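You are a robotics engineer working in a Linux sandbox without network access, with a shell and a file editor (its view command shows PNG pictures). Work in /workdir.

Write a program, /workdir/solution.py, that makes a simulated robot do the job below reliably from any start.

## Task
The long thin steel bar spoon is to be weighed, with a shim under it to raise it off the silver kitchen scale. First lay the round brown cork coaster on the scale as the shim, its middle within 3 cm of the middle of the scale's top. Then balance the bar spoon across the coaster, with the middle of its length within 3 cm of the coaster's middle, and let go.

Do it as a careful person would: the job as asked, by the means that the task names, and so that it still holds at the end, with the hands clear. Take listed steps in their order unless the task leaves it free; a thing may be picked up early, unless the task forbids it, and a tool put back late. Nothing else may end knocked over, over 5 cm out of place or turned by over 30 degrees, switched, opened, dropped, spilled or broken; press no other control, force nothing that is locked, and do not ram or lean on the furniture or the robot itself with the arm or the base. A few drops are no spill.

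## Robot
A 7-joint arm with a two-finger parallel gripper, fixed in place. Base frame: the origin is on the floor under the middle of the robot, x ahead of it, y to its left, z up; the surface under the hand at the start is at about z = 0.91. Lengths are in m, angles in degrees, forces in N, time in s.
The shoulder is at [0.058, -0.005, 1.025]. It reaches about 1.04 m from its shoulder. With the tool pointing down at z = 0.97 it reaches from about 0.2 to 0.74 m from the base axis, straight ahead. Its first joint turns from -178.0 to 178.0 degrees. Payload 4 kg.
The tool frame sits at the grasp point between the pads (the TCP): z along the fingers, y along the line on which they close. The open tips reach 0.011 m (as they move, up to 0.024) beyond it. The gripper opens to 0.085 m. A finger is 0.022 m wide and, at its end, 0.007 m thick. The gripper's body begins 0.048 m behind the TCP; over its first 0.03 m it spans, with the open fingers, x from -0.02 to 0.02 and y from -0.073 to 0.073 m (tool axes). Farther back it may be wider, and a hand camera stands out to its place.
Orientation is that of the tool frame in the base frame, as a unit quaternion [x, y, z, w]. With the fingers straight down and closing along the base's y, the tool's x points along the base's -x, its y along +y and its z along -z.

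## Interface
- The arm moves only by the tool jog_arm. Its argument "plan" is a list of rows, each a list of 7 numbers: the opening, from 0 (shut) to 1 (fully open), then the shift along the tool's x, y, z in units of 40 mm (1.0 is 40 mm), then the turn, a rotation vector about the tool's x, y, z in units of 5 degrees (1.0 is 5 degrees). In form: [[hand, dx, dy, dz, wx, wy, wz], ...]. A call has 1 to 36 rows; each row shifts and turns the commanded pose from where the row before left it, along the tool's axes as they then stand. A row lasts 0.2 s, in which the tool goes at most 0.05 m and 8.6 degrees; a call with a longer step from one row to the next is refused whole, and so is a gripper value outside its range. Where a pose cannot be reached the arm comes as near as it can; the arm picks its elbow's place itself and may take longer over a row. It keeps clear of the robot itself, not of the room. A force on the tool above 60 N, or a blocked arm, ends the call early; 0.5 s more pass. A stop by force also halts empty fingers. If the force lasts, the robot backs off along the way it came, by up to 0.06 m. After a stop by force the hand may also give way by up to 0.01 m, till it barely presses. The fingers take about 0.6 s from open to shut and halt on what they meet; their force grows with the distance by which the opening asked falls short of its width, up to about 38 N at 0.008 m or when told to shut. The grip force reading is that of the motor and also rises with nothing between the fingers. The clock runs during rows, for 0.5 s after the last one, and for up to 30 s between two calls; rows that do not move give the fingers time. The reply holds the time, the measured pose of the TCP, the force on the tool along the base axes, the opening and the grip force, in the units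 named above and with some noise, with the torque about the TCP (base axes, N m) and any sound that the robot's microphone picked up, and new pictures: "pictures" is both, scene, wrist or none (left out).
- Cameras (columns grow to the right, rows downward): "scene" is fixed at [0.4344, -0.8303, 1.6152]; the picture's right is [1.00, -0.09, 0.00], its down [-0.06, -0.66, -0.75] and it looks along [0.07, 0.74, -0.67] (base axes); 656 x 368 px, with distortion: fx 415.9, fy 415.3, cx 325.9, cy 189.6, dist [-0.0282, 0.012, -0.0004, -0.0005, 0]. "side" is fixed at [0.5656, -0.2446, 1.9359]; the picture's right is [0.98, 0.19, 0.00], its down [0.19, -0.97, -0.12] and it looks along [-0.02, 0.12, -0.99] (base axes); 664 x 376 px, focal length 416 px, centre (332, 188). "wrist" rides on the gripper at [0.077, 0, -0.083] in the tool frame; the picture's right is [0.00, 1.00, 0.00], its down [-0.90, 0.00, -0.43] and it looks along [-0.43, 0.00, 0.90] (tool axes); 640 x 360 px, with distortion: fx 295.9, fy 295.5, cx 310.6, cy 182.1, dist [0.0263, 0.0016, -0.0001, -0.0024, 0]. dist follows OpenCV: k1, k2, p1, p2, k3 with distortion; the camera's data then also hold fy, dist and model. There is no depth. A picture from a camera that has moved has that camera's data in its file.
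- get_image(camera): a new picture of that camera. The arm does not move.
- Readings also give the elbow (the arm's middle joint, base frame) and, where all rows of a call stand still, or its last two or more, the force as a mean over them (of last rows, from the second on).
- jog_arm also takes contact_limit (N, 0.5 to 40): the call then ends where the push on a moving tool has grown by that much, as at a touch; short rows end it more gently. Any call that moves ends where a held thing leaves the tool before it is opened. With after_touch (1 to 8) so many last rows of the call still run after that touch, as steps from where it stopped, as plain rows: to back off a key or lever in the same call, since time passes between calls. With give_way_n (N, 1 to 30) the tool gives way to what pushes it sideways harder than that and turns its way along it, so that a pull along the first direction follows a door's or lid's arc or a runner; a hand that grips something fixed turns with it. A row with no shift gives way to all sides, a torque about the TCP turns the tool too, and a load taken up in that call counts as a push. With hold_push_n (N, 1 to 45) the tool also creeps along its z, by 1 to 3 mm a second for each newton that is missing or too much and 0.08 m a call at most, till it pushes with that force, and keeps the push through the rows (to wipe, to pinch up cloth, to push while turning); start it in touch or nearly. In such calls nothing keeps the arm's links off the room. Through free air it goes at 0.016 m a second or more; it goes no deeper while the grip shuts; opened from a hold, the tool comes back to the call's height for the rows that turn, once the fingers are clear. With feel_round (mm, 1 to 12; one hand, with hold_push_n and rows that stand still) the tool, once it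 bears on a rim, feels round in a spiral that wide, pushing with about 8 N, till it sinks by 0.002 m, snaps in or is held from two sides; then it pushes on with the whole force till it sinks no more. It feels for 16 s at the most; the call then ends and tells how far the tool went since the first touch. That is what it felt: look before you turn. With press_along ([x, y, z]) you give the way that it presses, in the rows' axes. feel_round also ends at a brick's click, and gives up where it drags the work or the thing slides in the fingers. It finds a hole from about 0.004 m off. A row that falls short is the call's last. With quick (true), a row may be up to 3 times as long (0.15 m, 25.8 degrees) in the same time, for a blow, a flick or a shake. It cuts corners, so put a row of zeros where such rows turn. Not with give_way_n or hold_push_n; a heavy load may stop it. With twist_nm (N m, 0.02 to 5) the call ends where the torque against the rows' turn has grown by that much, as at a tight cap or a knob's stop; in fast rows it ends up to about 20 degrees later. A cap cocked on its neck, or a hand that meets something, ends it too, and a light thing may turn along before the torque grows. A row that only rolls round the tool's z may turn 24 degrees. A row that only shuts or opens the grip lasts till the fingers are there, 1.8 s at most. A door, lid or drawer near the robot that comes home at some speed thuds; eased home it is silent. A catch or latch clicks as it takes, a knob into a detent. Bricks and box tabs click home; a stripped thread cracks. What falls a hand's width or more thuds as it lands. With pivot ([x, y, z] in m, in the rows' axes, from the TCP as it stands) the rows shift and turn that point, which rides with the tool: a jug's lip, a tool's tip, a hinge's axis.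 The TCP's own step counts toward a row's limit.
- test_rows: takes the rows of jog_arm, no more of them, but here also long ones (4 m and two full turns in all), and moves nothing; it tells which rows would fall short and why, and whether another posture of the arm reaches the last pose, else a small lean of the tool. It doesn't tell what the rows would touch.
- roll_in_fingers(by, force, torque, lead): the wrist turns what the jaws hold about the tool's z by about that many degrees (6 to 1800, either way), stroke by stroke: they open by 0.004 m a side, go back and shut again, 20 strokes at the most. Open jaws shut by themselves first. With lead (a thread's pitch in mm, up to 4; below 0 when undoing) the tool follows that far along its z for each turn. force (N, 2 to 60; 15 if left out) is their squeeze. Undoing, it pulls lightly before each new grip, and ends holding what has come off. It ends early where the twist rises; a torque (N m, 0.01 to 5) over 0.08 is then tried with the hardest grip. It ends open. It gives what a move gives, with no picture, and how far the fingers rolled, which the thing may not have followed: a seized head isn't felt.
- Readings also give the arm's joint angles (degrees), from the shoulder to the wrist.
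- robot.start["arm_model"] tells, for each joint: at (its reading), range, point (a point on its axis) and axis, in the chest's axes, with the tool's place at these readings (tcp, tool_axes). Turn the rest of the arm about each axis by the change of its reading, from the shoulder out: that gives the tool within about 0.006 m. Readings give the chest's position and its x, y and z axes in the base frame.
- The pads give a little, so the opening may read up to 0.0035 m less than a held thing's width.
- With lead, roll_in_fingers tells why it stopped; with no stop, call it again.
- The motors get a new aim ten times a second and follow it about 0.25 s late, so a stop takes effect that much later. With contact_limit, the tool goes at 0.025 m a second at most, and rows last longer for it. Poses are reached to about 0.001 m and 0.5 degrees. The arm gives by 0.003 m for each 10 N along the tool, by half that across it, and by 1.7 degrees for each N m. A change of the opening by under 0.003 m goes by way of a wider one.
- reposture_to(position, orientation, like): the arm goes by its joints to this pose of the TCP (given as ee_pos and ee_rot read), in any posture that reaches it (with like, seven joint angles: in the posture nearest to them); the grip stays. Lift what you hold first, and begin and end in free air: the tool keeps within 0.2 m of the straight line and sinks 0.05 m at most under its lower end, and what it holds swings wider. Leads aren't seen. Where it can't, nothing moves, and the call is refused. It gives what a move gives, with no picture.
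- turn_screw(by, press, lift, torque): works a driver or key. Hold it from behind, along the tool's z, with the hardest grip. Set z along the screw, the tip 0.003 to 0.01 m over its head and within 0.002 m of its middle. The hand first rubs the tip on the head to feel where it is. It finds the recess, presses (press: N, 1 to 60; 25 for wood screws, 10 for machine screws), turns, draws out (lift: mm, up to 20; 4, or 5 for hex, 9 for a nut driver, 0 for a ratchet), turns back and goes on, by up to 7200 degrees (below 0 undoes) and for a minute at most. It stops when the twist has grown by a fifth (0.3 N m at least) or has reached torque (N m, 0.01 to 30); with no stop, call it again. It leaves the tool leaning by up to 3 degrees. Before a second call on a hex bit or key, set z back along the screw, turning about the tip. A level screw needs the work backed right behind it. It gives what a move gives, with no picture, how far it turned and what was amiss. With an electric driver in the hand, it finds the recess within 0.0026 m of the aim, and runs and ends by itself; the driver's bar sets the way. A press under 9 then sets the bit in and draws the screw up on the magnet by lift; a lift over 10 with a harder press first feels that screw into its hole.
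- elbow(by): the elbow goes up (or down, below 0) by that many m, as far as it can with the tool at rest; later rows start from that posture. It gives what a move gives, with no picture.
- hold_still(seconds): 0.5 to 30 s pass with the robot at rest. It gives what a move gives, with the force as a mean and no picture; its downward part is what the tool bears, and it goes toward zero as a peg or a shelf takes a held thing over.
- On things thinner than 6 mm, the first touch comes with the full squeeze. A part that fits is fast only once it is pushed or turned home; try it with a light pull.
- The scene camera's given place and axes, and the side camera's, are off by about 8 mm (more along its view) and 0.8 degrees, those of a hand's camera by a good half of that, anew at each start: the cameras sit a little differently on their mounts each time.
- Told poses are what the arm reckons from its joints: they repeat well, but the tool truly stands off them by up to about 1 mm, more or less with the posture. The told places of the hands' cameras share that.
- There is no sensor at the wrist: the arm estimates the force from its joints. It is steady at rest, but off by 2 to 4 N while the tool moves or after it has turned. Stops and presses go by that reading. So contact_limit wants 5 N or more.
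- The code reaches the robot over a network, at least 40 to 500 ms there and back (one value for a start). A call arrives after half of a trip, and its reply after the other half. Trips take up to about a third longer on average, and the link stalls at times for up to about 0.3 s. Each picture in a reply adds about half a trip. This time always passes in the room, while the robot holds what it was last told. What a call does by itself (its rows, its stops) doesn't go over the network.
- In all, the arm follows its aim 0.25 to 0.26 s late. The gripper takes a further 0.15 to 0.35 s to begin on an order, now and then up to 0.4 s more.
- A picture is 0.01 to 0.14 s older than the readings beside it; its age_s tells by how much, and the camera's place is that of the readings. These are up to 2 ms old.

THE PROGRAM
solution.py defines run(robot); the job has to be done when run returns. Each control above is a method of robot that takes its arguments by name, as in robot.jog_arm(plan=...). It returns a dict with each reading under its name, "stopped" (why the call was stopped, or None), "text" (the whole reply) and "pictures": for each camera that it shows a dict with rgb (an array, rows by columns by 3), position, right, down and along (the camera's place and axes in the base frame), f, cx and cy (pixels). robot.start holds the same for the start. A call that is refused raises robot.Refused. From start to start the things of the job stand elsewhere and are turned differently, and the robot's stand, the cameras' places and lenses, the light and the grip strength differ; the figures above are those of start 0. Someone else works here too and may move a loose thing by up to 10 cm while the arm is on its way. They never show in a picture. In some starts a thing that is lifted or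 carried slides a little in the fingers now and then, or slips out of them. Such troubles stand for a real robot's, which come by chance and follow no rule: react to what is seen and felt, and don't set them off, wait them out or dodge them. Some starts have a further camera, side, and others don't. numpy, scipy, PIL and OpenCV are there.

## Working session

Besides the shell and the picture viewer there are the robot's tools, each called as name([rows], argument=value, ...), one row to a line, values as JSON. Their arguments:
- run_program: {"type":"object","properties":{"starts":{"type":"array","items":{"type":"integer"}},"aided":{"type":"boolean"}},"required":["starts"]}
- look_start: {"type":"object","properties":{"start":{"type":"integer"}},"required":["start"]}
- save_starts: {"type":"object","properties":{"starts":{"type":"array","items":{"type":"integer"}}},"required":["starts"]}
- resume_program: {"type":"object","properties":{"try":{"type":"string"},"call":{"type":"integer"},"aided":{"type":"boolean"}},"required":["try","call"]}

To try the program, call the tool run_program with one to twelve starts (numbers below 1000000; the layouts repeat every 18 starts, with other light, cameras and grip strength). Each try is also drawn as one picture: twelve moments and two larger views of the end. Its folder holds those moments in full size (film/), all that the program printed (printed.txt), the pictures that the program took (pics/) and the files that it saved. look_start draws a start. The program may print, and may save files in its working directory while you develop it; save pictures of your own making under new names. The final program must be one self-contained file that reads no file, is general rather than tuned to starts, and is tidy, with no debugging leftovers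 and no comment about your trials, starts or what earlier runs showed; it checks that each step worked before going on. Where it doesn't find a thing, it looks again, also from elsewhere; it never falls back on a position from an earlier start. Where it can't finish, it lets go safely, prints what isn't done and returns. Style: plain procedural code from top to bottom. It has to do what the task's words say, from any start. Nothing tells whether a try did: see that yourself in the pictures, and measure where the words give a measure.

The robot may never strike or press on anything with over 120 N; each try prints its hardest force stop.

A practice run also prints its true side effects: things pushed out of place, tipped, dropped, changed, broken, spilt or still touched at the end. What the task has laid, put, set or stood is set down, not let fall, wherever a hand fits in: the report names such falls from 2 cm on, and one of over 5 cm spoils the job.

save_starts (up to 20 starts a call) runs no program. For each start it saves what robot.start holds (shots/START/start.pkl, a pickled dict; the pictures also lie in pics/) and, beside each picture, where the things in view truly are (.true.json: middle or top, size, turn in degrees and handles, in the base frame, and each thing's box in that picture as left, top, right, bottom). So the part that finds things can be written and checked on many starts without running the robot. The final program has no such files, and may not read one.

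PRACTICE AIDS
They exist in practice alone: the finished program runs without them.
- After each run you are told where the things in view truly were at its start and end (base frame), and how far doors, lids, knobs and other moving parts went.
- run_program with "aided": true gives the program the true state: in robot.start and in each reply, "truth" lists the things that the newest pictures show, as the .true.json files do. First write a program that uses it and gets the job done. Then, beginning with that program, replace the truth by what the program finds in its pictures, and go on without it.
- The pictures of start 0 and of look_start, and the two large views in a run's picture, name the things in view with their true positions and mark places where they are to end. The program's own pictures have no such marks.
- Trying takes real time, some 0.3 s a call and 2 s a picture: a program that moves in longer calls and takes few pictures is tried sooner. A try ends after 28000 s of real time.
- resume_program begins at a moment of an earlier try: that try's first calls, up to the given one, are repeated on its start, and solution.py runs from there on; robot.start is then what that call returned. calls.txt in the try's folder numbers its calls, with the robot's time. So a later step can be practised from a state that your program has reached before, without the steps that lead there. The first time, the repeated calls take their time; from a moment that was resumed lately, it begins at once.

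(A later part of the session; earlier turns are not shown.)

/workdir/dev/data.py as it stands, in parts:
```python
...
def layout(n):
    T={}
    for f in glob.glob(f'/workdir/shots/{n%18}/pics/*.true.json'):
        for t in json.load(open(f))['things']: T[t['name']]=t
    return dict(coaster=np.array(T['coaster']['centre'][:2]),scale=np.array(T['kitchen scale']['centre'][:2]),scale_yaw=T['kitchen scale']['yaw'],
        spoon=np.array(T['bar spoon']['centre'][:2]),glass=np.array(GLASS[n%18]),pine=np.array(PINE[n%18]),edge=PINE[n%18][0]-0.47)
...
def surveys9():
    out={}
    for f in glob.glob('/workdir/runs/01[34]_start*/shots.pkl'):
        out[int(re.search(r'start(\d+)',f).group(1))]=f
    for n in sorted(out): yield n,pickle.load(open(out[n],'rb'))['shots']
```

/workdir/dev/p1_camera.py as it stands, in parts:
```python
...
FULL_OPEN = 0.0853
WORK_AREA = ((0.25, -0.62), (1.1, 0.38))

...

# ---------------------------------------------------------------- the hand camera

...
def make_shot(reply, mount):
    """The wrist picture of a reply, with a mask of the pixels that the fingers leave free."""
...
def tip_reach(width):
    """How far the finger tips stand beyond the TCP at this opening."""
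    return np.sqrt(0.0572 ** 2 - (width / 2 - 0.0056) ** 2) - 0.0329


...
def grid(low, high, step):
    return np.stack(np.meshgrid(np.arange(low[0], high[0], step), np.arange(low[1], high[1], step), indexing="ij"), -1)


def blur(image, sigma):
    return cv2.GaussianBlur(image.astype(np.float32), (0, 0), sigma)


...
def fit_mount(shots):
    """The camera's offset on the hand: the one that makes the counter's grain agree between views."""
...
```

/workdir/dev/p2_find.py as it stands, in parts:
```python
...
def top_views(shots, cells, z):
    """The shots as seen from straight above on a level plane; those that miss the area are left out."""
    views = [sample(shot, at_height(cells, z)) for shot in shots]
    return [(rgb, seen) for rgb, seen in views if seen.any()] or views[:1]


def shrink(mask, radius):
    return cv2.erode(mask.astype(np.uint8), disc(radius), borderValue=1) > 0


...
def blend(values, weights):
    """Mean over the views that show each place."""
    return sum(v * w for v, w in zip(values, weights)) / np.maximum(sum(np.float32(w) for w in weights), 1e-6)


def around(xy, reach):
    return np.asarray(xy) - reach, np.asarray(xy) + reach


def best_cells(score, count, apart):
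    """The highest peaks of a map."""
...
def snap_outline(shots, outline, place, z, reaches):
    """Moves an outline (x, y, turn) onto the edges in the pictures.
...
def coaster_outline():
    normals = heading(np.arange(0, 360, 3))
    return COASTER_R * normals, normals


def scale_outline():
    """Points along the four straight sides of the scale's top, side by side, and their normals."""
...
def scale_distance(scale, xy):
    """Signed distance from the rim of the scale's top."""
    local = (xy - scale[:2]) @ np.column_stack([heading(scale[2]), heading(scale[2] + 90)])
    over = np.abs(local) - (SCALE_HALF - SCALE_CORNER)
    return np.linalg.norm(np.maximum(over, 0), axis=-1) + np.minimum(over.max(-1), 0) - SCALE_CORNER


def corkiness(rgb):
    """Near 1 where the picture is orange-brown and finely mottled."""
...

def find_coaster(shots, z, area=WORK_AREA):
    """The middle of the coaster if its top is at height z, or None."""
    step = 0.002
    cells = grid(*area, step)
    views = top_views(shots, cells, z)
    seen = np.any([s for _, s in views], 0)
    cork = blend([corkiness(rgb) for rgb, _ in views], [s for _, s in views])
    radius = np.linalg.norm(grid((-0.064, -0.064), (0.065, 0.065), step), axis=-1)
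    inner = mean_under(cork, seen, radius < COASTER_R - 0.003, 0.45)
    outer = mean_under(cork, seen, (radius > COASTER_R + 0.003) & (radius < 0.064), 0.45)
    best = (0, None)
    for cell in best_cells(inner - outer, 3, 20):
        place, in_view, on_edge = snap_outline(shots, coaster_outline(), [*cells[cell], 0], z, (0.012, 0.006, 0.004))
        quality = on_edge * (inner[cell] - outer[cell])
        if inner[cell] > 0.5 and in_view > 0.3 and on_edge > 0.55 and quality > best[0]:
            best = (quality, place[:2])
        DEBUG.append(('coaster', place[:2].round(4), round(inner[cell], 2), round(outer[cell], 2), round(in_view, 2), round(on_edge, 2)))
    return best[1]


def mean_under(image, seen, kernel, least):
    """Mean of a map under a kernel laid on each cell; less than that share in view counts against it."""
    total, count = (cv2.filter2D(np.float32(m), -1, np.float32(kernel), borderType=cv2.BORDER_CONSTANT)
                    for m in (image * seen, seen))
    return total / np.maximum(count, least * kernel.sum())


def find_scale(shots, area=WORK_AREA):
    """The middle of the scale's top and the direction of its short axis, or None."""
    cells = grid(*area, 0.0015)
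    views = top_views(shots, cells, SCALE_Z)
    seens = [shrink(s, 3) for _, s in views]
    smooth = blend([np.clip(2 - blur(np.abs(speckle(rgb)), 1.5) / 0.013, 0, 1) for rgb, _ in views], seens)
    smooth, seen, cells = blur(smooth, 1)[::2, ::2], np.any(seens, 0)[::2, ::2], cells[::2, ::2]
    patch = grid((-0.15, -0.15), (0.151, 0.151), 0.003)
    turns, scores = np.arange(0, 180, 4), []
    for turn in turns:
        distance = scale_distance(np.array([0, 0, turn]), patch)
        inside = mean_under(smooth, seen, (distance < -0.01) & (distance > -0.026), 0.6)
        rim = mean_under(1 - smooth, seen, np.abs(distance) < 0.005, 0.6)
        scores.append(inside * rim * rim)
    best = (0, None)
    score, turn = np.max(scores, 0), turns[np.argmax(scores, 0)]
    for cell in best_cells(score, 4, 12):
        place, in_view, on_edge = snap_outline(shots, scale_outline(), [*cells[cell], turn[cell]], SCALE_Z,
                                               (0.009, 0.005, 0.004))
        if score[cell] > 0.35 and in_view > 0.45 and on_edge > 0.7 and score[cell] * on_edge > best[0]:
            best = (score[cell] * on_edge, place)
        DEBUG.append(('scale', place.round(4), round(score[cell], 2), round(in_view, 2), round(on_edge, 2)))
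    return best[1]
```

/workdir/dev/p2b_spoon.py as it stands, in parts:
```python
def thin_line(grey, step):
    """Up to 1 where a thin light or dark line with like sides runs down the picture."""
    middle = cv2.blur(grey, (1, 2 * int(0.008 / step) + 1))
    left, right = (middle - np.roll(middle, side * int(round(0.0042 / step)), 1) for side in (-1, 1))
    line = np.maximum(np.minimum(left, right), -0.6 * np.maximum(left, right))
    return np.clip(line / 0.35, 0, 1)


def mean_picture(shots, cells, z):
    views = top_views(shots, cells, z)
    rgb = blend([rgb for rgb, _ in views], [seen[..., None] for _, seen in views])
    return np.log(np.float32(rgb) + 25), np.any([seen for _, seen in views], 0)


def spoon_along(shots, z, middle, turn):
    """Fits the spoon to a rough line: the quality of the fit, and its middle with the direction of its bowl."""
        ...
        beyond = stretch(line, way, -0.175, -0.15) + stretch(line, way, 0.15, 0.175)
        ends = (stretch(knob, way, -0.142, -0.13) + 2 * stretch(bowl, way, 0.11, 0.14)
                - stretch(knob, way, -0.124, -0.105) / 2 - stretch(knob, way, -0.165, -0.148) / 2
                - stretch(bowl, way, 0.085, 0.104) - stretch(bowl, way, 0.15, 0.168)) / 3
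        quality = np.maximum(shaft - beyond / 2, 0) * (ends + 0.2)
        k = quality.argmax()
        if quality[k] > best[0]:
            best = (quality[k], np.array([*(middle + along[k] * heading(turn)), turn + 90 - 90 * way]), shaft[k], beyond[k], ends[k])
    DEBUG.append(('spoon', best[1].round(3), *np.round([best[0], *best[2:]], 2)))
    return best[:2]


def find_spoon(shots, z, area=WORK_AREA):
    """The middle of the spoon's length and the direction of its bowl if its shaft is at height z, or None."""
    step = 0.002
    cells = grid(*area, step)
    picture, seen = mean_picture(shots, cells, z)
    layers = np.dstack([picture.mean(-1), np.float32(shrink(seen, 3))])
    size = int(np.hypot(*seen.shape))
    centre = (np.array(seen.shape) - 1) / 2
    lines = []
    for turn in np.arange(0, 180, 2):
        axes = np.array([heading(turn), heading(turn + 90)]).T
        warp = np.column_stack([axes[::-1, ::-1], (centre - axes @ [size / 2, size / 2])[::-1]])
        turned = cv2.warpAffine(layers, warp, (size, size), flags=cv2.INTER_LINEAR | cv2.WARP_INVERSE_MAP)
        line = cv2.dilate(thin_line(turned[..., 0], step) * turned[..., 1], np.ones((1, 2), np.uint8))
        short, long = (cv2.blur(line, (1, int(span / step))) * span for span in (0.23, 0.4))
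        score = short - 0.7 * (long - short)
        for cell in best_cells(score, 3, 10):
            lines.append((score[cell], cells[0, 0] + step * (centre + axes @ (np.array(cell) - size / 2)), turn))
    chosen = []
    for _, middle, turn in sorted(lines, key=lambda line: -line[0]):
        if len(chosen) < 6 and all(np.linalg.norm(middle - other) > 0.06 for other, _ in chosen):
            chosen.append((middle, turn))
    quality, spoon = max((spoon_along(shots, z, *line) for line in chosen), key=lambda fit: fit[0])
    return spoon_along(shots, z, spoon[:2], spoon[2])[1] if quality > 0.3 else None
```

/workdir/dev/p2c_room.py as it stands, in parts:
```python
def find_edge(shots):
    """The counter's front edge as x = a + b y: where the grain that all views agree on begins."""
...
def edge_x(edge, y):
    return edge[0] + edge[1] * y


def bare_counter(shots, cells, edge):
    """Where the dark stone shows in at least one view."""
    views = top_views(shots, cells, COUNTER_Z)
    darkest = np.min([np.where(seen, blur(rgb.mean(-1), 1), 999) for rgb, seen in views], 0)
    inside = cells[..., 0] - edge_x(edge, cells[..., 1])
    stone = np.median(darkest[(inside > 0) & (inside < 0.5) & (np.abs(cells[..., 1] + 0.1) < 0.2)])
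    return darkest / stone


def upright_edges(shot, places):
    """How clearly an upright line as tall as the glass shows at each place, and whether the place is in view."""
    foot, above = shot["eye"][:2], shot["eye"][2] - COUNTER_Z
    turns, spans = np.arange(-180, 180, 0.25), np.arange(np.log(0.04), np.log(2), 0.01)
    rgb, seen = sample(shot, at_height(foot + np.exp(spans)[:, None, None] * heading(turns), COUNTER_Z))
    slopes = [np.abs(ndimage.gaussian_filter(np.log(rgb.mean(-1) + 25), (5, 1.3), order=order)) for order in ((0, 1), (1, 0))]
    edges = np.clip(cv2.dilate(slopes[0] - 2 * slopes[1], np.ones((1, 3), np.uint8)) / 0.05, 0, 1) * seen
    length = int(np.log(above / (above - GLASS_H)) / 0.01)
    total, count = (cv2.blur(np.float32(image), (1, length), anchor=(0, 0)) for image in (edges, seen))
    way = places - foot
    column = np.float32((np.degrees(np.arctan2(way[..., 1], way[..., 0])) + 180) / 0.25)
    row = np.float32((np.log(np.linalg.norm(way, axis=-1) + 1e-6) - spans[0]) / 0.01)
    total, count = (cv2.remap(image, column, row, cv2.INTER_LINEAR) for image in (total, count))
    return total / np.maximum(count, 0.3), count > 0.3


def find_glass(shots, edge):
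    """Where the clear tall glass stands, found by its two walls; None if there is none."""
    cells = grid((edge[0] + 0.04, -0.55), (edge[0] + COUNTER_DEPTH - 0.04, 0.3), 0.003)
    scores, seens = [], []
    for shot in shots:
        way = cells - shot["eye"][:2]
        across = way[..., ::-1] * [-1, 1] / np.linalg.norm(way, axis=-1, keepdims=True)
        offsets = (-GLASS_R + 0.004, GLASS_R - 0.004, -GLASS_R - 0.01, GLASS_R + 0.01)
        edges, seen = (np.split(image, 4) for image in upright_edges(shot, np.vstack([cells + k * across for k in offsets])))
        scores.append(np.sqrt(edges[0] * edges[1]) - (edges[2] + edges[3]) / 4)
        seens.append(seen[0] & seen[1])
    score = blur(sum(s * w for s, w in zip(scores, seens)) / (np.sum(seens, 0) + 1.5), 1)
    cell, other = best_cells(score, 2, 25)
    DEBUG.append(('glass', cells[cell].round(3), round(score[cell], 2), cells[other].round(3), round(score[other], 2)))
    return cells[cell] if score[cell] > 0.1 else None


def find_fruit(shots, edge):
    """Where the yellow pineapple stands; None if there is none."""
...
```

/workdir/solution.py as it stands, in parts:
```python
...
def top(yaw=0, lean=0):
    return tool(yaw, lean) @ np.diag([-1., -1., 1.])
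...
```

```bash
cd /workdir; cat > dev/p1_head.py <<'E'
"""Lay the cork coaster on the kitchen scale and balance the bar spoon across it.

The coaster is wider than the gripper opens, so it is drawn to the counter's edge and pinched where it overhangs.
All looking is done with the hand camera. A pose is a pair of the TCP's position and the tool's axes (columns).
"""
import cv2
import numpy as np
from scipy import ndimage
from scipy.optimize import least_squares
from scipy.spatial.transform import Rotation

# The room and the things in it (m).
COUNTER_Z, COUNTER_DEPTH = 0.91, 0.62
SHELF_SETBACK, SHELF_Z = 0.37, 1.375
COASTER_R, COASTER_H = 0.05, 0.006
SCALE_HALF, SCALE_CORNER, SCALE_Z = np.array([0.085, 0.11]), 0.02, COUNTER_Z + 0.018
SCALE_BUTTON = np.array([0.056, -0.085])
SPOON_HALF, SHAFT_H = 0.145, 0.003
GLASS_R, GLASS_H = 0.032, 0.15
FRUIT_R, FRUIT_H = 0.08, 0.27
WORK_AREA = ((0.25, -0.62), (1.1, 0.38))

# The robot.
FULL_OPEN, FINGER_HALF = 0.0853, 0.011
SHOULDER, WRIST_BACK = np.array([0.058, -0.005, 1.025]), 0.31
DOWN_POSTURE = [-18, 0, 0, 85, 0, 85, 15]
LEVEL_POSTURE = [-70, 40, 8, 128, -62, 100, -95]
UP = np.array([0, 0, 1.0])

# How the job is done.
HIGH_Z = 1.12
TIP_GAP = 0.0025
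EDGE_SEAT = 0.0145
CARRY_DIP = 35
GOOD_OFFSET, MOST_OFFSET = 0.017, 0.026
SURVEY = ((0.40, -0.10, 1.19, 0, 14), (0.38, 0.10, 1.19, 20, 14), (0.50, 0.12, 1.19, 10, 28),
          (0.58, 0.12, 1.15, 0, 46), (0.58, -0.10, 1.15, 0, 46), (0.50, -0.10, 1.19, 0, 28),
          (0.57, -0.31, 1.15, -10, 46), (0.48, -0.33, 1.19, -15, 28), (0.36, -0.30, 1.19, -30, 14))


class Trouble(Exception):
    """A step did not work."""


def heading(degrees):
    a = np.radians(degrees)
    return np.stack([np.cos(a), np.sin(a)], -1)


def bearing(way):
    return np.degrees(np.arctan2(way[..., 1], way[..., 0]))


def length(way):
    return np.linalg.norm(way, axis=-1)


def at_height(xy, z):
    xy = np.asarray(xy, float)
    return np.concatenate([xy, np.broadcast_to(z, xy.shape[:-1])[..., None]], -1)


E
python3 - <<'E'
s=open('/workdir/dev/p1_camera.py').read()
s=s[s.index('# ---------------------------------------------------------------- the hand camera'):]
open('/workdir/dev/p1_camera.py','w').write(s)
s=open('/workdir/dev/p2_find.py').read()
i=s.index('def find_coaster'); j=s.index('def mean_under')
s=s[:i]+'''def find_coaster(shots, area=WORK_AREA):
    """The middle of the coaster, on the counter or on the scale, or None."""
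    step = 0.002
    cells = grid(*area, step)
    radius = length(grid((-0.064, -0.064), (0.065, 0.065), step))
    best = (0, None)
    for z in np.linspace(COUNTER_Z, SCALE_Z, 3) + COASTER_H:
        views = top_views(shots, cells, z)
        seen = np.any([s for _, s in views], 0)
        cork = blend([corkiness(rgb) for rgb, _ in views], [s for _, s in views])
        inner = mean_under(cork, seen, radius < COASTER_R - 0.003, 0.45)
        outer = mean_under(cork, seen, (radius > COASTER_R + 0.003) & (radius < 0.064), 0.45)
        for cell in best_cells(inner - outer, 3, 20):
            place, in_view, on_edge = snap_outline(shots, coaster_outline(), [*cells[cell], 0], z, (0.012, 0.006, 0.004))
            quality = on_edge * (inner[cell] - outer[cell] / 2)
            if in_view > 0.3 and quality > max(best[0], 0.52):
                best = (quality, place[:2])
            DEBUG.append(('coaster', round(quality, 2), place[:2].round(4), round(z, 3), round(inner[cell], 2), round(outer[cell], 2), round(in_view, 2), round(on_edge, 2)))
    return best[1]


'''+s[j:]
s=s.replace("score[cell] > 0.35 and in_view > 0.45 and on_edge > 0.7","score[cell] > 0.45 and in_view > 0.45 and on_edge > 0.75")
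s=s.replace("DEBUG.append(('scale', place.round(4),","DEBUG.append(('scale', round(score[cell] * on_edge, 2), place.round(4),")
open('/workdir/dev/p2_find.py','w').write(s)
s=open('/workdir/dev/p2b_spoon.py').read()
s=s.replace("DEBUG.append(('spoon', best[1].round(3), *np.round([best[0], *best[2:]], 2)))","DEBUG.append(('spoon', round(best[0], 2), best[1].round(3), z, *np.round(best[2:], 2)))")
i=s.index('def find_spoon')
s=s[:i]+'''def long_lines(shots, z, area):
    """The middles and directions of the clearest thin lines about as long as the spoon's shaft."""
    step = 0.002
    cells = grid(*area, step)
    picture, seen = mean_picture(shots, cells, z)
    layers = np.dstack([picture.mean(-1), np.float32(shrink(seen, 3))])
    size = int(np.hypot(*seen.shape))
    centre = (np.array(seen.shape) - 1) / 2
    lines = []
    for turn in np.arange(0, 180, 2):
        axes = np.array([heading(turn), heading(turn + 90)]).T
        warp = np.column_stack([axes[::-1, ::-1], (centre - axes @ [size / 2, size / 2])[::-1]])
        turned = cv2.warpAffine(layers, warp, (size, size), flags=cv2.INTER_LINEAR | cv2.WARP_INVERSE_MAP)
        line = cv2.dilate(thin_line(turned[..., 0], step) * turned[..., 1], np.ones((1, 2), np.uint8))
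        short, long = (cv2.blur(line, (1, int(span / step))) * span for span in (0.23, 0.4))
        score = short - 0.7 * (long - short)
        for cell in best_cells(score, 3, 10):
            lines.append((score[cell], cells[0, 0] + step * (centre + axes @ (np.array(cell) - size / 2)), turn))
    chosen = []
    for _, middle, turn in sorted(lines, key=lambda line: -line[0]):
        if len(chosen) < 6 and all(length(middle - other) > 0.06 for other, _ in chosen):
            chosen.append((middle, turn))
    return chosen


def find_spoon(shots, area=WORK_AREA):
    """The middle of the spoon's length, the direction of its bowl and the height of its shaft, or None."""
    best = (0.3, None)
    for z in (COUNTER_Z + SHAFT_H, SCALE_Z + COASTER_H + SHAFT_H):
        _, spoon = max((spoon_along(shots, z, *line) for line in long_lines(shots, z, area)), key=lambda fit: fit[0])
        quality, spoon = spoon_along(shots, z, spoon[:2], spoon[2])
        if quality > best[0]:
            best = (quality, np.append(spoon, z))
    return best[1]
'''
open('/workdir/dev/p2b_spoon.py','w').write(s)
s=open('/workdir/dev/p2c_room.py').read()
i=s.index('def bare_counter'); j=s.index('def upright_edges')
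s=s[:i]+'''def map_fittings(shots, edge, coaster, scale):
    """A map of the distance from whatever is lighter than the dark stone, such as the sink's rim."""
    cells = grid(*WORK_AREA, MAP_STEP)
    views = top_views(shots, cells, COUNTER_Z)
    darkest = np.min([np.where(seen, blur(rgb.mean(-1), 1), 0) + 999 * ~seen for rgb, seen in views], 0)
    inside = cells[..., 0] - edge_x(edge, cells[..., 1])
    stone = np.median(darkest[(inside > 0) & (inside < 0.5) & (np.abs(cells[..., 1] + 0.1) < 0.2)])
    light = (darkest > 2.8 * stone) & (inside > 0.07)
    light &= (length(cells - coaster) > COASTER_R + 0.01) & (scale_distance(scale, cells) > 0.01)
    labels, _ = ndimage.label(light)
    large = light & (np.bincount(labels.ravel())[labels] * MAP_STEP ** 2 > 0.003)
    return (ndimage.distance_transform_edt(~large) - ndimage.distance_transform_edt(large)) * MAP_STEP


'''+s[j:]
s=s.replace("score[cell] > 0.1 else","score[cell] > 0.2 else")
open('/workdir/dev/p2c_room.py','w').write(s)
s=open('/workdir/dev/p1_head.py').read()
s=s.replace("WORK_AREA = ((0.25, -0.62), (1.1, 0.38))","WORK_AREA, MAP_STEP = ((0.25, -0.62), (1.1, 0.38)), 0.004")
open('/workdir/dev/p1_head.py','w').write(s)
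E
cat > dev/p3_plan.py <<'E'


# ---------------------------------------------------------------- poses, and room for them

def pointing_down(yaw, lean):
    """Tool axes with the fingers down, their tips leaning toward yaw, and the camera on that side."""
    out, down = np.sin(np.radians(lean)), np.cos(np.radians(lean))
    x, z = at_height(down * heading(yaw), out), at_height(out * heading(yaw), -down)
    return np.stack([x, np.cross(z, x), z], -1)


def pointing_level(yaw, dip):
    """Tool axes with one finger over the other, pointing toward yaw and down by dip; the camera is on the left."""
    x = at_height(heading(yaw + 90), 0)
    z = at_height(np.cos(np.radians(dip)) * heading(yaw), -np.sin(np.radians(dip)))
    return np.stack([x, np.cross(z, x), z], -1)


def shifted(pose, by):
    return pose[0] + by, pose[1]


def between(start, end, shares):
    """Poses on the straight way from one pose to another."""
    turn = Rotation.from_matrix(start[1].T @ end[1]).as_rotvec()
    return start[0] + np.outer(shares, end[0] - start[0]), start[1] @ Rotation.from_rotvec(np.outer(shares, turn)).as_matrix()


def hand_balls(width):
    """The hand and wrist as balls (x, y, z, radius) in the tool's frame."""
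    gap, tip = width / 2, tip_reach(width)
    knuckle = 0.04 + 0.28 * gap
    half = [(-0.006, gap + 0.0035, tip - 0.005, 0.005), (0.006, gap + 0.0035, tip - 0.005, 0.005),
            (0, gap + 0.004, tip - 0.022, 0.011), (0, knuckle, tip - 0.06, 0.021), (0, knuckle, -0.075, 0.021),
            (0.055, 0.03, -0.148, 0.03)]
    middle = [(0, 0, -0.075, 0.035), (-0.03, 0, -0.098, 0.028), (0.078, 0, -0.093, 0.023), (0, 0, -0.125, 0.043),
              (0, 0, -0.18, 0.043), (0, 0, -0.24, 0.048), (0, 0, -WRIST_BACK, 0.055)]
    return np.array(half + [(x, -y, z, r) for x, y, z, r in half] + middle)


def footprints(room, xy, skip):
    """For each thing on the counter, the level distance from it and the height of its top."""
    cell = np.moveaxis((xy - WORK_AREA[0]) / MAP_STEP, -1, 0)
    prints = [(ndimage.map_coordinates(room["fittings"], cell, order=1, mode="nearest"), COUNTER_Z + 0.006)]
    prints += [(length(xy - middle) - radius - 0.006, COUNTER_Z + height) for middle, radius, height in room["posts"]]
    scale, spoon = room["scale"], room["spoon"]
    if "scale" not in skip:
        prints.append((scale_distance(scale, xy), SCALE_Z))
    button = SCALE_BUTTON @ np.array([heading(scale[2]), heading(scale[2] + 90)])
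    prints.append((np.minimum(length(xy - scale[:2] - button), length(xy - scale[:2] + button)) - 0.01, SCALE_Z + 0.003))
    if "spoon" not in skip:
        along, across = (xy - spoon[:2]) @ heading(spoon[2]), (xy - spoon[:2]) @ heading(spoon[2] + 90)
        shaft = np.hypot(np.maximum(np.abs(along) - SPOON_HALF, 0), across) - 0.003
        ends = np.minimum(np.hypot(along - 0.126, across) - 0.015, np.hypot(along + 0.136, across) - 0.009)
        prints.append((np.minimum(shaft, ends), spoon[3] + 0.005))
    return prints


def wrist_reach(pose):
    return length(pose[0] - WRIST_BACK * pose[1][..., 2] - SHOULDER)


def clearance(room, pose, balls, skip=()):
    """For each pose, the least gap between the balls and the room; the slack in the arm's reach counts as one."""
    points = pose[0][..., None, :] + balls[:, :3] @ np.swapaxes(pose[1], -1, -2)
    xy, z = points[..., :2], points[..., 2]
    inside = xy[..., 0] - edge_x(room["edge"], xy[..., 1])
    sides = [(distance, z - top) for distance, top in footprints(room, xy, skip)]
    sides += [(SHELF_SETBACK - inside, SHELF_Z - z), (COUNTER_DEPTH - inside, 0 * z)]
    gaps = [np.hypot(np.maximum(a, 0), np.maximum(b, 0)) + np.minimum(np.maximum(a, b), 0) for a, b in sides]
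    reach = wrist_reach(pose)
    return np.minimum((np.min(gaps, 0) - balls[:, 3]).min(-1), np.minimum(0.705 - reach, reach - 0.265))


def crowding(gap):
    """The cost of a gap: none from 25 mm on, 1 at a touch and steeply more beyond."""
    return np.maximum(1 - gap / 0.025, 0) ** 3 + 1000 * np.maximum(-gap, 0)


def pose_above(room, pose, balls, skip=()):
    """A pose above all but the tallest things from which the hand gets straight down to this one."""
    low = shifted(pose, 0.03 * UP)
    options = [(at_height(pose[0][:2] - [back, 0], HIGH_Z), pose[1]) for back in (0, 0.04, 0.08, 0.12, 0.16)]
    costs = [crowding(clearance(room, between(low, high, np.linspace(0, 1, 10)), balls, skip)).sum() for high in options]
    return options[np.argmin(costs + 0.01 * np.arange(len(options)))]


def cradle_pose(centre, floor, back, lean, width):
    """The pose in which both finger tips touch the coaster's rim from the direction back."""
    axes = pointing_down(back, lean)
    behind = np.sqrt(COASTER_R ** 2 - width ** 2 / 4) + (COASTER_H - TIP_GAP) * np.tan(np.radians(lean))
    corner = at_height(centre + behind * heading(back), floor + TIP_GAP)
    position = corner - axes @ [-FINGER_HALF, 0, tip_reach(width)]
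    return position, np.where((np.abs(back) > 95)[..., None, None], axes * [-1, -1, 1], axes)


def pull_costs(room, starts, ends, floor=COUNTER_Z, width=FULL_OPEN):
    """For each straight pull of the coaster, its cost and the best lean of the hand."""
    span, back = length(starts - ends), bearing(starts - ends)[:, None]
    centres = starts[:, None] + np.linspace(0, 1, 12)[:, None] * (ends - starts)[:, None]
    skip = ["scale"] if floor > COUNTER_Z else []
    rim = np.min([distance for distance, top in footprints(room, centres, skip) if top > floor], 0) - COASTER_R
    seat = centres[..., 0] - edge_x(room["edge"], centres[..., 1])
    cost = span * (0.3 + 4 * (crowding(rim) + 2000 * np.maximum(EDGE_SEAT - 0.002 - seat[:, 1:].min(1, keepdims=True), 0)).mean(1))
    centres[:, 0] += 0.015 * heading(back[:, 0])
    leans, hand = np.array([0, 18, 32]), []
    for lean in leans:
        tight = crowding(clearance(room, cradle_pose(centres, floor, back, lean, width), hand_balls(width), skip))
        hand.append(4 * span * tight.mean(1) + 0.3 * tight[:, 0] + 0.002 * lean)
    return cost + np.min(hand, 0) + 0.001 * np.maximum(np.abs(back[:, 0]) - 45, 0), leans[np.argmin(hand, 0)]


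def pinch_pose(room, centre, yaw):
    """The pose that has the overhanging part of the coaster between the pads, just clear of the counter's edge."""
    axes = pointing_level(yaw, 0)
    depth = centre[0] - edge_x(room["edge"], centre[1]) + 0.004 + FINGER_HALF * np.sin(np.radians(yaw))
    tip = at_height(centre - depth * np.array([1, np.tan(np.radians(0.55 * yaw))]), COUNTER_Z + COASTER_H / 2)
    return tip - tip_reach(0) * axes[:, 2], axes


def plan_pinch(room, centre):
    """The cost of pinching the coaster at this place on the edge, and the best direction to come from."""
    options = []
    for yaw in range(25, 60, 5):
        pose = pinch_pose(room, centre, yaw)
        poses = pose[0] - np.outer([0, 0.03, 0.06], pose[1][:, 2]), pose[1]
        gap = min(clearance(room, poses, hand_balls(0.03)).min(), 0.51 - wrist_reach(pose), wrist_reach(pose) - 0.275)
        options.append((0.5 * crowding(gap) + 0.003 * abs(yaw - 40), yaw))
    return min(options)


def plan_pull(room):
    """Where to pull the coaster next on its way to the edge, in at most two straight pulls."""
    coaster, edge = room["coaster"], room["edge"]
    goals = np.array([(edge_x(edge, y) + EDGE_SEAT, y) for y in np.arange(-0.34, 0.14, 0.01)])
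    at_goal = np.array([plan_pinch(room, goal)[0] for goal in goals])
    direct = pull_costs(room, np.tile(coaster, (len(goals), 1)), goals)[0] + at_goal
    if direct.min() < 0.3:
        return goals[direct.argmin()]
    vias = grid((edge[0] + 0.03, -0.4), (coaster[0] + 0.1, 0.25), 0.02).reshape(-1, 2)
    vias = vias[length(vias - coaster) > 0.025]
    first = pull_costs(room, np.tile(coaster, (len(vias), 1)), vias)[0]
    best = (direct.min(), goals[direct.argmin()])
    for k in np.argsort(first + 0.3 * vias[:, 0])[:150]:
        cost = 0.1 + first[k] + (pull_costs(room, np.tile(vias[k], (len(goals[::2]), 1)), goals[::2])[0] + at_goal[::2]).min()
        if cost < best[0]:
            best = (cost, vias[k])
    DEBUG.append(('pull', round(best[0], 2), round(direct.min(), 2)))
    return best[1]


def set_down_pose(middle, yaw, held):
    """The pose in which the dipped coaster all but touches the scale with its far rim; held is its middle in the hand."""
    axes = pointing_level(yaw, CARRY_DIP)
    far_rim = at_height(middle + (COASTER_R - 0.001) * heading(yaw), SCALE_Z + 0.006)
    return far_rim - axes @ (held + [0, 0, COASTER_R]), axes


def plan_set_down(room, held):
    """The direction in which the hand is to point over the scale."""
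    options = []
    for yaw in range(5, 60, 5):
        pose = set_down_pose(room["scale"][:2], yaw, held)
        gap = clearance(room, pose, hand_balls(0.025), ["scale"])
        options.append((crowding(gap) + abs(wrist_reach(pose) - 0.48), yaw))
    return min(options)[1]


def grasp_pose(spoon, yaw, lean, offset):
    """The pose with the shut finger tips on what the spoon lies on, offset from its middle toward yaw."""
    axes = pointing_down(yaw, lean)
    tip = at_height(spoon[:2] + offset * heading(yaw), spoon[3] - SHAFT_H + FINGER_HALF * np.sin(np.radians(lean)))
    return tip - tip_reach(0) * axes[:, 2], axes


def plan_grasp(room):
    """The yaw, lean and offset with which the hand has the most room at the spoon."""
    options = []
    for yaw in (room["spoon"][2] + [0, 180] + 180) % 360 - 180:
        for lean in (6, 12, 18, 24):
            for offset in (0, -0.015, 0.015, -0.03, 0.03, -0.045):
                pose = shifted(grasp_pose(room["spoon"], yaw, lean, offset), 0.01 * UP)
                gap = clearance(room, pose, hand_balls(0.026), ["spoon", "scale"])
                options.append((crowding(gap) + 0.01 * lean + 6 * abs(offset) + max(abs(yaw) - 95, 0), yaw, lean, offset))
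    return min(options)[1:]


def with_spoon(lean, offset):
    """The balls of the hand together with those of the spoon that it holds."""
    position, axes = grasp_pose(np.array([0, 0, 0, SHAFT_H]), 0, lean, offset)
    along = np.linspace(-SPOON_HALF + 0.01, SPOON_HALF - 0.01, 14)
    points = (at_height(np.outer(along, [1, 0]), SHAFT_H) - position) @ axes
    return np.vstack([hand_balls(0.004), np.column_stack([points, np.where(np.abs(along) > 0.1, 0.012, 0.008)])])


def plan_lay(room, yaw, lean, offset):
    """The direction for the spoon on the coaster: near the scale's short axis, with room all round."""
    options = []
    for new_yaw in range(-90, 91, 5):
        pose = grasp_pose([*room["coaster"], 0, SCALE_Z + COASTER_H + SHAFT_H], new_yaw, lean, offset)
        gap = clearance(room, shifted(pose, 0.03 * UP), with_spoon(lean, offset), ["spoon", "scale"])
        askew = abs((new_yaw - room["scale"][2] + 90) % 180 - 90)
        options.append((crowding(gap) + 0.02 * max(askew - 25, 0) + 0.002 * abs(new_yaw - yaw), new_yaw))
    return min(options)[1]


def plan_carry(room, start, end, balls):
    """The pose to pass through so that what the hand holds stays over the counter and clear of tall things."""
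    options = []
    shares = np.linspace(0, 1, 14)
    turned = between(start, end, [0, 0.5, 1])[1]
    places = grid((room["edge"][0] + 0.08, -0.35), (0.75, 0.2), 0.05).reshape(-1, 2)
    for place in [(start[0][:2] + end[0][:2]) / 2, *places]:
        for axes in turned:
            via = at_height(place, max(start[0][2], end[0][2])), axes
            legs = [(a, b) for a, b in ((start, via), (via, end))]
            tight = sum(crowding(clearance(room, between(a, b, shares), balls, ["spoon", "scale"]) - 0.01).mean() for a, b in legs)
            options.append((3 * tight + sum(length(a[0] - b[0]) for a, b in legs), via))
    return min(options, key=lambda option: option[0])[1]
E
cat > dev/p4_job.py <<'E'


# ---------------------------------------------------------------- moving the arm

def pose_of(reply):
    return np.array(reply["ee_pos"]), Rotation.from_quat(reply["ee_rot"]).as_matrix()


def jog(arm, rows, **options):
    """Sends rows of shifts and turns; tells whether the call was stopped early."""
    arm["reply"] = arm["robot"].jog_arm(plan=[[arm["opening"], *map(float, row)] for row in rows], **options)
    if arm["reply"]["stopped"]:
        arm["aim"] = pose_of(arm["reply"])
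        LOG('stopped', arm["reply"]["stopped"], arm["aim"][0], arm["reply"]["width"])
    return bool(arm["reply"]["stopped"])


def travel(arm, poses, step, **options):
    """Goes through the poses in straight lines, step m a row; tells whether it was stopped on the way."""
    rows = []
    for end in poses:
        start, arm["aim"] = arm["aim"], end
        turn = Rotation.from_matrix(start[1].T @ end[1]).as_rotvec(degrees=True)
        count = int(max(length(end[0] - start[0]) / step, length(turn) / min(250 * step, 8))) + 1
        for axes in between(start, end, np.arange(count) / count)[1]:
            rows.append(np.append((end[0] - start[0]) @ axes / 0.04, turn / 5) / count)
    for first in range(0, len(rows), 36):
        if jog(arm, rows[first:first + 36], **options):
            return True
    if length(pose_of(arm["reply"])[0] - arm["aim"][0]) > 0.006:
        LOG('short', arm["aim"][0], arm["reply"]["text"])
        arm["aim"] = pose_of(arm["reply"])
        raise Trouble("a pose was out of reach")
    return False


def move(arm, *poses, step=0.04):
    if travel(arm, poses, step):
        raise Trouble(f"a move was stopped: {arm['reply']['stopped']}")


def touches(arm, pose):
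    """Creeps to the pose; tells whether the hand met something on the way."""
    return travel(arm, [pose], 0.004, contact_limit=6)


def set_fingers(arm, opening):
    """Opens or shuts the fingers and gives the width at which they halt."""
    arm["opening"] = opening
    jog(arm, [np.zeros(6)])
    return arm["reply"]["width"]


def holds(arm):
    return arm["opening"] == 0 and arm["reply"]["width"] > 0.0012


def reposture(arm, pose, posture):
    arm["reply"] = arm["robot"].reposture_to(position=pose[0].tolist(), like=posture,
                                             orientation=Rotation.from_matrix(pose[1]).as_quat().tolist())
    arm["aim"] = pose_of(arm["reply"]) if arm["reply"]["stopped"] else pose
    if arm["reply"]["stopped"]:
        raise Trouble(f"a change of posture was stopped: {arm['reply']['stopped']}")


def survey_pose(view):
    return np.array(view[:3]), pointing_down(*view[3:])


def snap(arm):
    """A reply with a wrist picture taken at rest."""
    jog(arm, [np.zeros(6)], pictures="wrist")
    SHOTS.append(arm["reply"])
    return arm["reply"]


def look(arm):
    return make_shot(snap(arm), arm["mount"])


def look_at(arm, room, xy):
    """A picture of this place from straight above, or from as near to that as the shelf allows."""
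    x = np.clip(xy[0] - 0.035, 0.3, room["edge"][0] + 0.24)
    lean = min(25 + np.degrees(np.arctan2(xy[0] - 0.035 - x, 0.32)), 46)
    arm["opening"] = 1.0
    move(arm, (np.array([x, np.clip(xy[1], -0.42, 0.3), HIGH_Z]), pointing_down(0, lean)))
    return look(arm)


def come_down(arm, room, pose, height, skip=()):
    """Brings the empty hand from above to that height over the pose."""
    move(arm, pose_above(room, pose, hand_balls(arm["opening"] * FULL_OPEN), skip))
    move(arm, shifted(pose, 0.03 * UP), shifted(pose, height * UP), step=0.025)


def go_up(arm, room, skip=()):
    pose = arm["aim"]
    move(arm, shifted(pose, 0.03 * UP), step=0.015)
    move(arm, pose_above(room, pose, hand_balls(arm["opening"] * FULL_OPEN), skip))


def let_go(arm):
    """Sets down what the hand holds, and draws the hand back and up."""
    if holds(arm):
        touches(arm, shifted(arm["aim"], (COUNTER_Z - arm["aim"][0][2]) * UP))
    if arm["opening"] == 0:
        set_fingers(arm, 0.3)
    position, axes = arm["aim"]
    if position[2] < HIGH_Z - 0.02:
        back = position - 0.06 * axes[:, 2]
        move(arm, (back, axes), (at_height([min(back[0], 0.7), back[1]], HIGH_Z), axes), step=0.02)


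# ---------------------------------------------------------------- the job

def survey(arm):
    """Looks over the whole counter and tells where everything is."""
    reposture(arm, survey_pose(SURVEY[0]), DOWN_POSTURE)
    arm["opening"] = 1.0
    jitter = np.array([[0, 0, 0], [-0.02, 0.04, -0.03], [-0.03, -0.04, 0.02]])[arm["surveys"] % 3]
    arm["surveys"] += 1
    replies = []
    for view in SURVEY:
        move(arm, shifted(survey_pose(view), jitter))
        replies.append(snap(arm))
    if not arm["mount"].any():
        arm["mount"] = fit_mount([make_shot(reply, arm["mount"]) for reply in replies])
    shots = [make_shot(reply, arm["mount"]) for reply in replies]
    room = {"edge": find_edge(shots), **{name: find(shots) for name, find in FINDERS.items()}}
    missing = [name for name, place in room.items() if place is None]
    REPORT(arm, room)
    if missing:
        raise Trouble(f"not found: {', '.join(missing)}")
    posts = [(find_glass(shots, room["edge"]), GLASS_R, GLASS_H), (find_fruit(shots, room["edge"]), FRUIT_R, FRUIT_H)]
    room["posts"] = [post for post in posts if post[0] is not None]
    room["fittings"] = map_fittings(shots, room["edge"], room["coaster"], room["scale"])
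    return room


def seek(arm, room, name, shots=()):
    """Finds a thing anew near where it was: in the given pictures, else in new ones from above and from aside."""
    last, shots = room[name][:2], list(shots)
    shifts = [(0, 0), (0.02, 0.09), (-0.06, -0.09)]
    while shots or shifts:
        shot = shots.pop() if shots else look_at(arm, room, last + shifts.pop(0))
        found = FINDERS[name]([shot], around(last, 0.27))
        REPORT(arm, {name: found})
        if found is not None:
            room[name] = found
            return shot
    raise Trouble(f"the {name} is not where it was")


def slide_coaster(arm, room, goal, floor, width=FULL_OPEN):
    """Draws the coaster straight to the goal between the two finger tips, if it still lies where it was seen."""
    start, skip = room["coaster"], ["scale"] if floor > COUNTER_Z else []
    back, lean = bearing(start - goal), pull_costs(room, start[None], goal[None], floor, width)[1][0]
    first, last = (cradle_pose(xy, floor, back, lean, width) for xy in (start + 0.015 * heading(back), goal))
    LOG('slide', start, goal, back, lean, clearance(room, between(first, last, np.linspace(0, 1, 12)), hand_balls(width), skip).min())
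    arm["opening"] = width / FULL_OPEN
    come_down(arm, room, first, 0.015, skip)
    if not touches(arm, first):
        seen = find_coaster([look(arm)], around(start, 0.1))
        REPORT(arm, {"coaster": seen})
        if seen is not None and length(seen - start) < 0.008:
            move(arm, last, step=0.01)
            move(arm, shifted(last, at_height(0.006 * heading(back), 0)))
            room["coaster"] = goal
    go_up(arm, room, skip)


def scale_from_hand(arm, room):
    """Finds the scale anew while the hand holds the coaster near it."""
    place, in_view, on_edge = snap_outline([look(arm)], scale_outline(), room["scale"], SCALE_Z, (0.009, 0.005, 0.004))
    LOG('scale_from_hand', place, room["scale"], in_view, on_edge)


def lay_coaster(arm, room):
    """Pinches the coaster at the counter's edge, carries it low to the scale and lets it down there."""
    centre = room["coaster"]
    yaw = plan_pinch(room, centre)[1]
    pinch = pinch_pose(room, centre, yaw)
    ready = shifted(pinch, -0.06 * pinch[1][:, 2])
    LOG('pinch', plan_pinch(room, centre), centre, room["edge"])
    reposture(arm, shifted(ready, 0.17 * UP), LEVEL_POSTURE)
    arm["opening"] = 0.35
    move(arm, ready, step=0.025)
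    touches(arm, pinch)
    if not 0.002 < set_fingers(arm, 0) < 0.009:
        set_fingers(arm, 0.35)
        raise Trouble("the pinch missed the coaster")
    held = (at_height(centre, COUNTER_Z + COASTER_H / 2) - arm["aim"][0]) @ pinch[1]
    lifted = shifted(set_down_pose(centre + [0.035, 0], yaw, held), 0.012 * UP)
    move(arm, shifted(arm["aim"], 0.025 * UP), step=0.01)
    move(arm, lifted, step=0.015)
    yaw = plan_set_down(room, held)
    down = set_down_pose(room["scale"][:2], yaw, held)
    move(arm, shifted(down, 0.012 * UP), step=0.025)
    scale_from_hand(arm, room)
    touches(arm, down)
    set_fingers(arm, 0.3)
    back = at_height(-heading(yaw), 0)
    under = tip_reach(0) * np.sin(np.radians(CARRY_DIP)) + 0.02 * np.cos(np.radians(CARRY_DIP))
    low = at_height(arm["aim"][0][:2], SCALE_Z + under + 0.003) + 0.01 * back, down[1]
    move(arm, low, shifted(low, 0.045 * back), step=0.005)
    room["coaster"] = room["scale"][:2]
    move(arm, shifted(low, 0.06 * back + 0.18 * UP))
    reposture(arm, (at_height([0.42, np.clip(low[0][1], -0.3, -0.1)], 1.19), pointing_down(0, 14)), DOWN_POSTURE)


def lay_spoon(arm, room):
    """Takes the spoon by the middle of its shaft and lays it across the coaster."""
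    yaw, lean, offset = plan_grasp(room)
    grasp, balls = grasp_pose(room["spoon"], yaw, lean, offset), with_spoon(lean, offset)
    LOG('grasp', yaw, lean, offset)
    arm["opening"] = 0.3
    come_down(arm, room, grasp, 0.015, ["spoon", "scale"])
    if not touches(arm, shifted(grasp, -0.035 * UP)):
        raise Trouble("the fingers met no floor beside the spoon")
    move(arm, shifted(arm["aim"], 0.0008 * UP))
    snap(arm)
    if not 0.0012 < set_fingers(arm, 0) < 0.008:
        set_fingers(arm, 0.3)
        return go_up(arm, room, ["spoon", "scale"])
    lay = grasp_pose([*room["coaster"], 0, SCALE_Z + COASTER_H + SHAFT_H], plan_lay(room, yaw, lean, offset), lean, offset)
    over = shifted(lay, 0.022 * UP)
    lifted = at_height(grasp[0][:2], over[0][2]), grasp[1]
    move(arm, lifted, step=0.012)
    via = plan_carry(room, lifted, over, balls)
    LOG('carry', via[0], bearing(via[1][:, 0]), bearing(lay[1][:, 0]))
    move(arm, via, over, step=0.022)
    seen = find_coaster([look(arm)], around(room["coaster"], 0.15))
    REPORT(arm, {"coaster": seen})
    touches(arm, shifted(lay, -0.008 * UP))
    move(arm, shifted(arm["aim"], 0.0005 * UP))
    set_fingers(arm, 0.2)
    room["spoon"] = np.array([*room["coaster"], bearing(lay[1][:, 0]), SCALE_Z + COASTER_H + SHAFT_H])
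    go_up(arm, room, ["spoon", "scale"])


def next_step(arm, room):
    """Looks at how things stand and takes one step; tells whether the job is done."""
    shot = seek(arm, room, "coaster")
    if length(room["coaster"] - room["scale"][:2]) < 0.25:
        seek(arm, room, "scale", [shot])
    coaster, scale = room["coaster"], room["scale"]
    if length(coaster - scale[:2]) < GOOD_OFFSET:
        seek(arm, room, "spoon", [shot] if length(room["spoon"][:2] - coaster) < 0.1 else [])
        if length(room["spoon"][:2] - coaster) < GOOD_OFFSET:
            return True
        lay_spoon(arm, room)
    elif scale_distance(scale, coaster) < -0.005:
        slide_coaster(arm, room, scale[:2], SCALE_Z)
    elif coaster[0] - edge_x(room["edge"], coaster[1]) < EDGE_SEAT + 0.006 and plan_pinch(room, coaster)[0] < 0.6:
        lay_coaster(arm, room)
    else:
        slide_coaster(arm, room, plan_pull(room), COUNTER_Z)
    return False


FINDERS = {"coaster": find_coaster, "scale": find_scale, "spoon": find_spoon}


def run(robot):
    arm = {"robot": robot, "reply": robot.start, "aim": pose_of(robot.start), "opening": 1.0,
           "mount": np.zeros(6), "surveys": 0}
    try:
        room = survey(arm)
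        for _ in range(10):
            if next_step(arm, room):
                print("Done")
                break
    except Trouble as trouble:
        print("Trouble", trouble)
    finally:
        SAVE(arm)
E
cat > dev/p0_debug.py <<'E'
import pickle, numpy as np
np.set_printoptions(precision=4, suppress=True, linewidth=200)
DEBUG, SHOTS = [], []
def fmt(v):
    if isinstance(v, (tuple, list)): return '(' + ' '.join(fmt(x) for x in v) + ')'
    return f'{v:.4g}' if isinstance(v, (float, np.floating)) else str(v)
def LOG(*a): print(*map(fmt, a))
def REPORT(arm, found):
    T = {t['name'].split()[-1]: t for t in arm['reply'].get('truth', [])}
    for name, place in found.items():
        D = sorted([d for d in DEBUG if d[0] == name], key=lambda d: -d[1])
        t = T.get(name)
        err = None if place is None or t is None else ((place[:2] - t['centre'][:2]) * 1000).round(1)
        LOG(f"[{len(SHOTS)-1}] t={arm['reply']['time_s']}", name, place, 'err', err, D[0][1:] if D else '', *([t['centre'], t['tilt']] if t and place is None else []))
    DEBUG.clear()
def SAVE(arm):
    pickle.dump(dict(shots=SHOTS, mount=arm['mount']), open('shots.pkl', 'wb'))
E
cat > dev/build.sh <<'E'
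cd /workdir/dev; cat p0_debug.py p1_head.py p1_camera.py p2_find.py p2b_spoon.py p2c_room.py p3_plan.py p4_job.py > ../solution.py
E
sh dev/build.sh
cat > dev/t_plan.py <<'E'
import sys,time; sys.path.insert(0,'dev')
exec(open('solution.py').read())
from data import *
M=pickle.load(open('dev/mounts.pkl','rb')); R={}
for n,rs in surveys9():
    if n>53: continue
    shots=[make_shot(r,M[n]) for r in rs]; L=layout(n); e=np.array([L['edge'],0])
    room=dict(edge=e,coaster=L['coaster'],scale=np.array([*L['scale'],L['scale_yaw']]),spoon=np.array([*L['spoon'],0,0.913]),posts=[(L['glass'],GLASS_R,GLASS_H),(L['pine']-(.02,0),FRUIT_R,FRUIT_H)])
    room['fittings']=map_fittings(shots,e,room['coaster'],room['scale']); R[n%18]=room
pickle.dump(R,open('dev/rooms.pkl','wb'))
im=[np.clip(r['fittings']*5000,0,255)[::-1,::-1] for r in R.values()]
cv2.imwrite('dev/m.png',np.vstack([np.hstack(im[k:k+6]) for k in (0,6,12)]))
E
python3 dev/t_plan.py
cat > dev/t_plan2.py <<'E'
import sys,time; sys.path.insert(0,'dev')
exec(open('solution.py').read())
np.set_printoptions(precision=3)
for n,room in pickle.load(open('dev/rooms.pkl','rb')).items():
    t=time.time(); o=[n,room['coaster']]
    for k in range(4):
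        c=room['coaster']
        if c[0]-room['edge'][0]<0.02: break
        g=plan_pull(room); cost,lean=pull_costs(room,c[None],g[None]); back=bearing(c-g)
        cs=c+np.linspace(-0.015/length(g-c),1,30)[:,None]*(g-c)
        gap=clearance(room,cradle_pose(cs,COUNTER_Z,back,lean[0],FULL_OPEN),hand_balls(FULL_OPEN)).min()
        rim=np.min([d for d,_ in footprints(room,cs[3:],())])-0.05
        o+=['->',g,round(back),lean[0],'gap',round(gap*1000),round(rim*1000)]; room['coaster']=g
    o+=['pinch',plan_pinch(room,room['coaster']),plan_set_down(room,np.array([-.008,0,.05]))]
    room['coaster']=room['scale'][:2]
    y,l,of=plan_grasp(room); ny=plan_lay(room,y,l,of); g=grasp_pose(room['spoon'],y,l,of); lay=shifted(grasp_pose([*room['coaster'],0,.937],ny,l,of),.022*UP)
    lifted=at_height(g[0][:2],lay[0][2]),g[1]; via=plan_carry(room,lifted,lay,with_spoon(l,of))
    gap=min(clearance(room,between(a,b,np.linspace(0,1,30)),with_spoon(l,of),['spoon','scale']).min() for a,b in((lifted,via),(via,lay)))
    LOG(*o,'|',l,of,round(1000*clearance(room,g,hand_balls(.026),['spoon'])),ny,via[0][:2],round(gap*1000),round(time.time()-t,1))
E
python3 dev/t_plan2.py
```

```text
0 [ 0.481 -0.051] -> [ 0.395 -0.06 ] 6 0 gap 96 124 pinch (0 40) 10 | 12 0 18 -55 [0.56 0.1 ] 18 0.4
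1 [ 0.506 -0.03 ] -> [ 0.445 -0.04 ] 9 0 gap 51 75 pinch (0 40) 10 | 6 0 22 -60 [ 0.51 -0.  ] 7 0.4
2 [ 0.626 -0.099] -> [ 0.395 -0.06 ] -10 0 gap 22 38 pinch (0 40) 25 | 6 0 41 -40 [ 0.51 -0.  ] 20 0.4
3 [ 0.657 -0.016] -> [ 0.445 -0.04 ] 6 0 gap 22 33 pinch (0 40) 10 | 18 0 39 40 [ 0.71 -0.05] 22 0.6
4 [ 0.499 -0.136] -> [ 0.395 -0.19 ] 27 0 gap 21 45 pinch (0 40) 15 | 6 0 5 60 [ 0.51 -0.25] 31 0.5
5 [ 0.649 -0.13 ] -> [ 0.445 -0.13 ] 0 18 gap 31 47 pinch (0 40) 20 | 6 0 50 -65 [ 0.56 -0.1 ] 27 0.5
6 [ 0.404 -0.098] -> [ 0.345 -0.1  ] 2 0 gap 85 109 pinch (0 40) 20 | 12 0 38 0 [ 0.51 -0.05] 20 0.5
7 [ 0.619 -0.246] -> [ 0.59 -0.18] -66 0 gap 23 32 -> [ 0.395 -0.16 ] -6 18 gap 2 6 pinch (0 40) 20 | 6 0 78 0 [ 0.56 -0.3 ] 24 5.1
8 [ 0.553 -0.134] -> [ 0.395 -0.13 ] -1 0 gap 35 52 pinch (0 40) 10 | 12 0 34 -75 [ 0.56 -0.05] 18 0.4
9 [0.85  0.068] -> [0.57 0.06] 2 32 gap 7 34 -> [ 0.395 -0.05 ] 32 0 gap 21 25 pinch (0.000511 40) 10 | 18 0 20 -25 [0.61 0.1 ] 10 3.2
10 [ 0.579 -0.033] -> [ 0.395 -0.13 ] 28 0 gap 22 37 pinch (0 40) 25 | 6 0 57 0 [ 0.51 -0.05] 20 0.4
11 [ 0.484 -0.058] -> [ 0.395 -0.08 ] 14 0 gap 22 93 pinch (0 40) 20 | 6 0 39 25 [ 0.46 -0.  ] 16 0.4
12 [ 0.382 -0.032] -> [ 0.345 -0.06 ] 37 0 gap 95 120 pinch (0 40) 25 | 6 0 35 -20 [0.46 0.1 ] 20 0.5
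13 [ 0.557 -0.042] -> [ 0.395 -0.06 ] 6 0 gap 27 77 pinch (0 40) 30 | 6 0 24 5 [ 0.46 -0.3 ] 20 0.4
14 [ 0.763 -0.122] -> [ 0.345 -0.17 ] 7 32 gap 24 49 pinch (0 40) 10 | 6 0 41 -55 [ 0.41 -0.35] 20 0.5
15 [0.497 0.094] -> [0.445 0.03 ] 51 0 gap 37 41 pinch (0.03032 50) 40 | 6 0 8 -45 [0.51 0.05] 30 0.4
16 [ 0.479 -0.037] -> [ 0.345 -0.06 ] 10 0 gap 42 51 pinch (0 40) 35 | 6 0 33 0 [ 0.46 -0.25] 20 0.5
17 [ 0.754 -0.176] -> [ 0.445 -0.11 ] -12 32 gap 26 32 pinch (0 40) 20 | 12 0 43 0 [ 0.51 -0.3 ] 20 0.4[ WARN:0@3.159] global loadsave.cpp:1063 imwrite_ Unsupported depth image for selected encoder is fallbacked to CV_8U.
```

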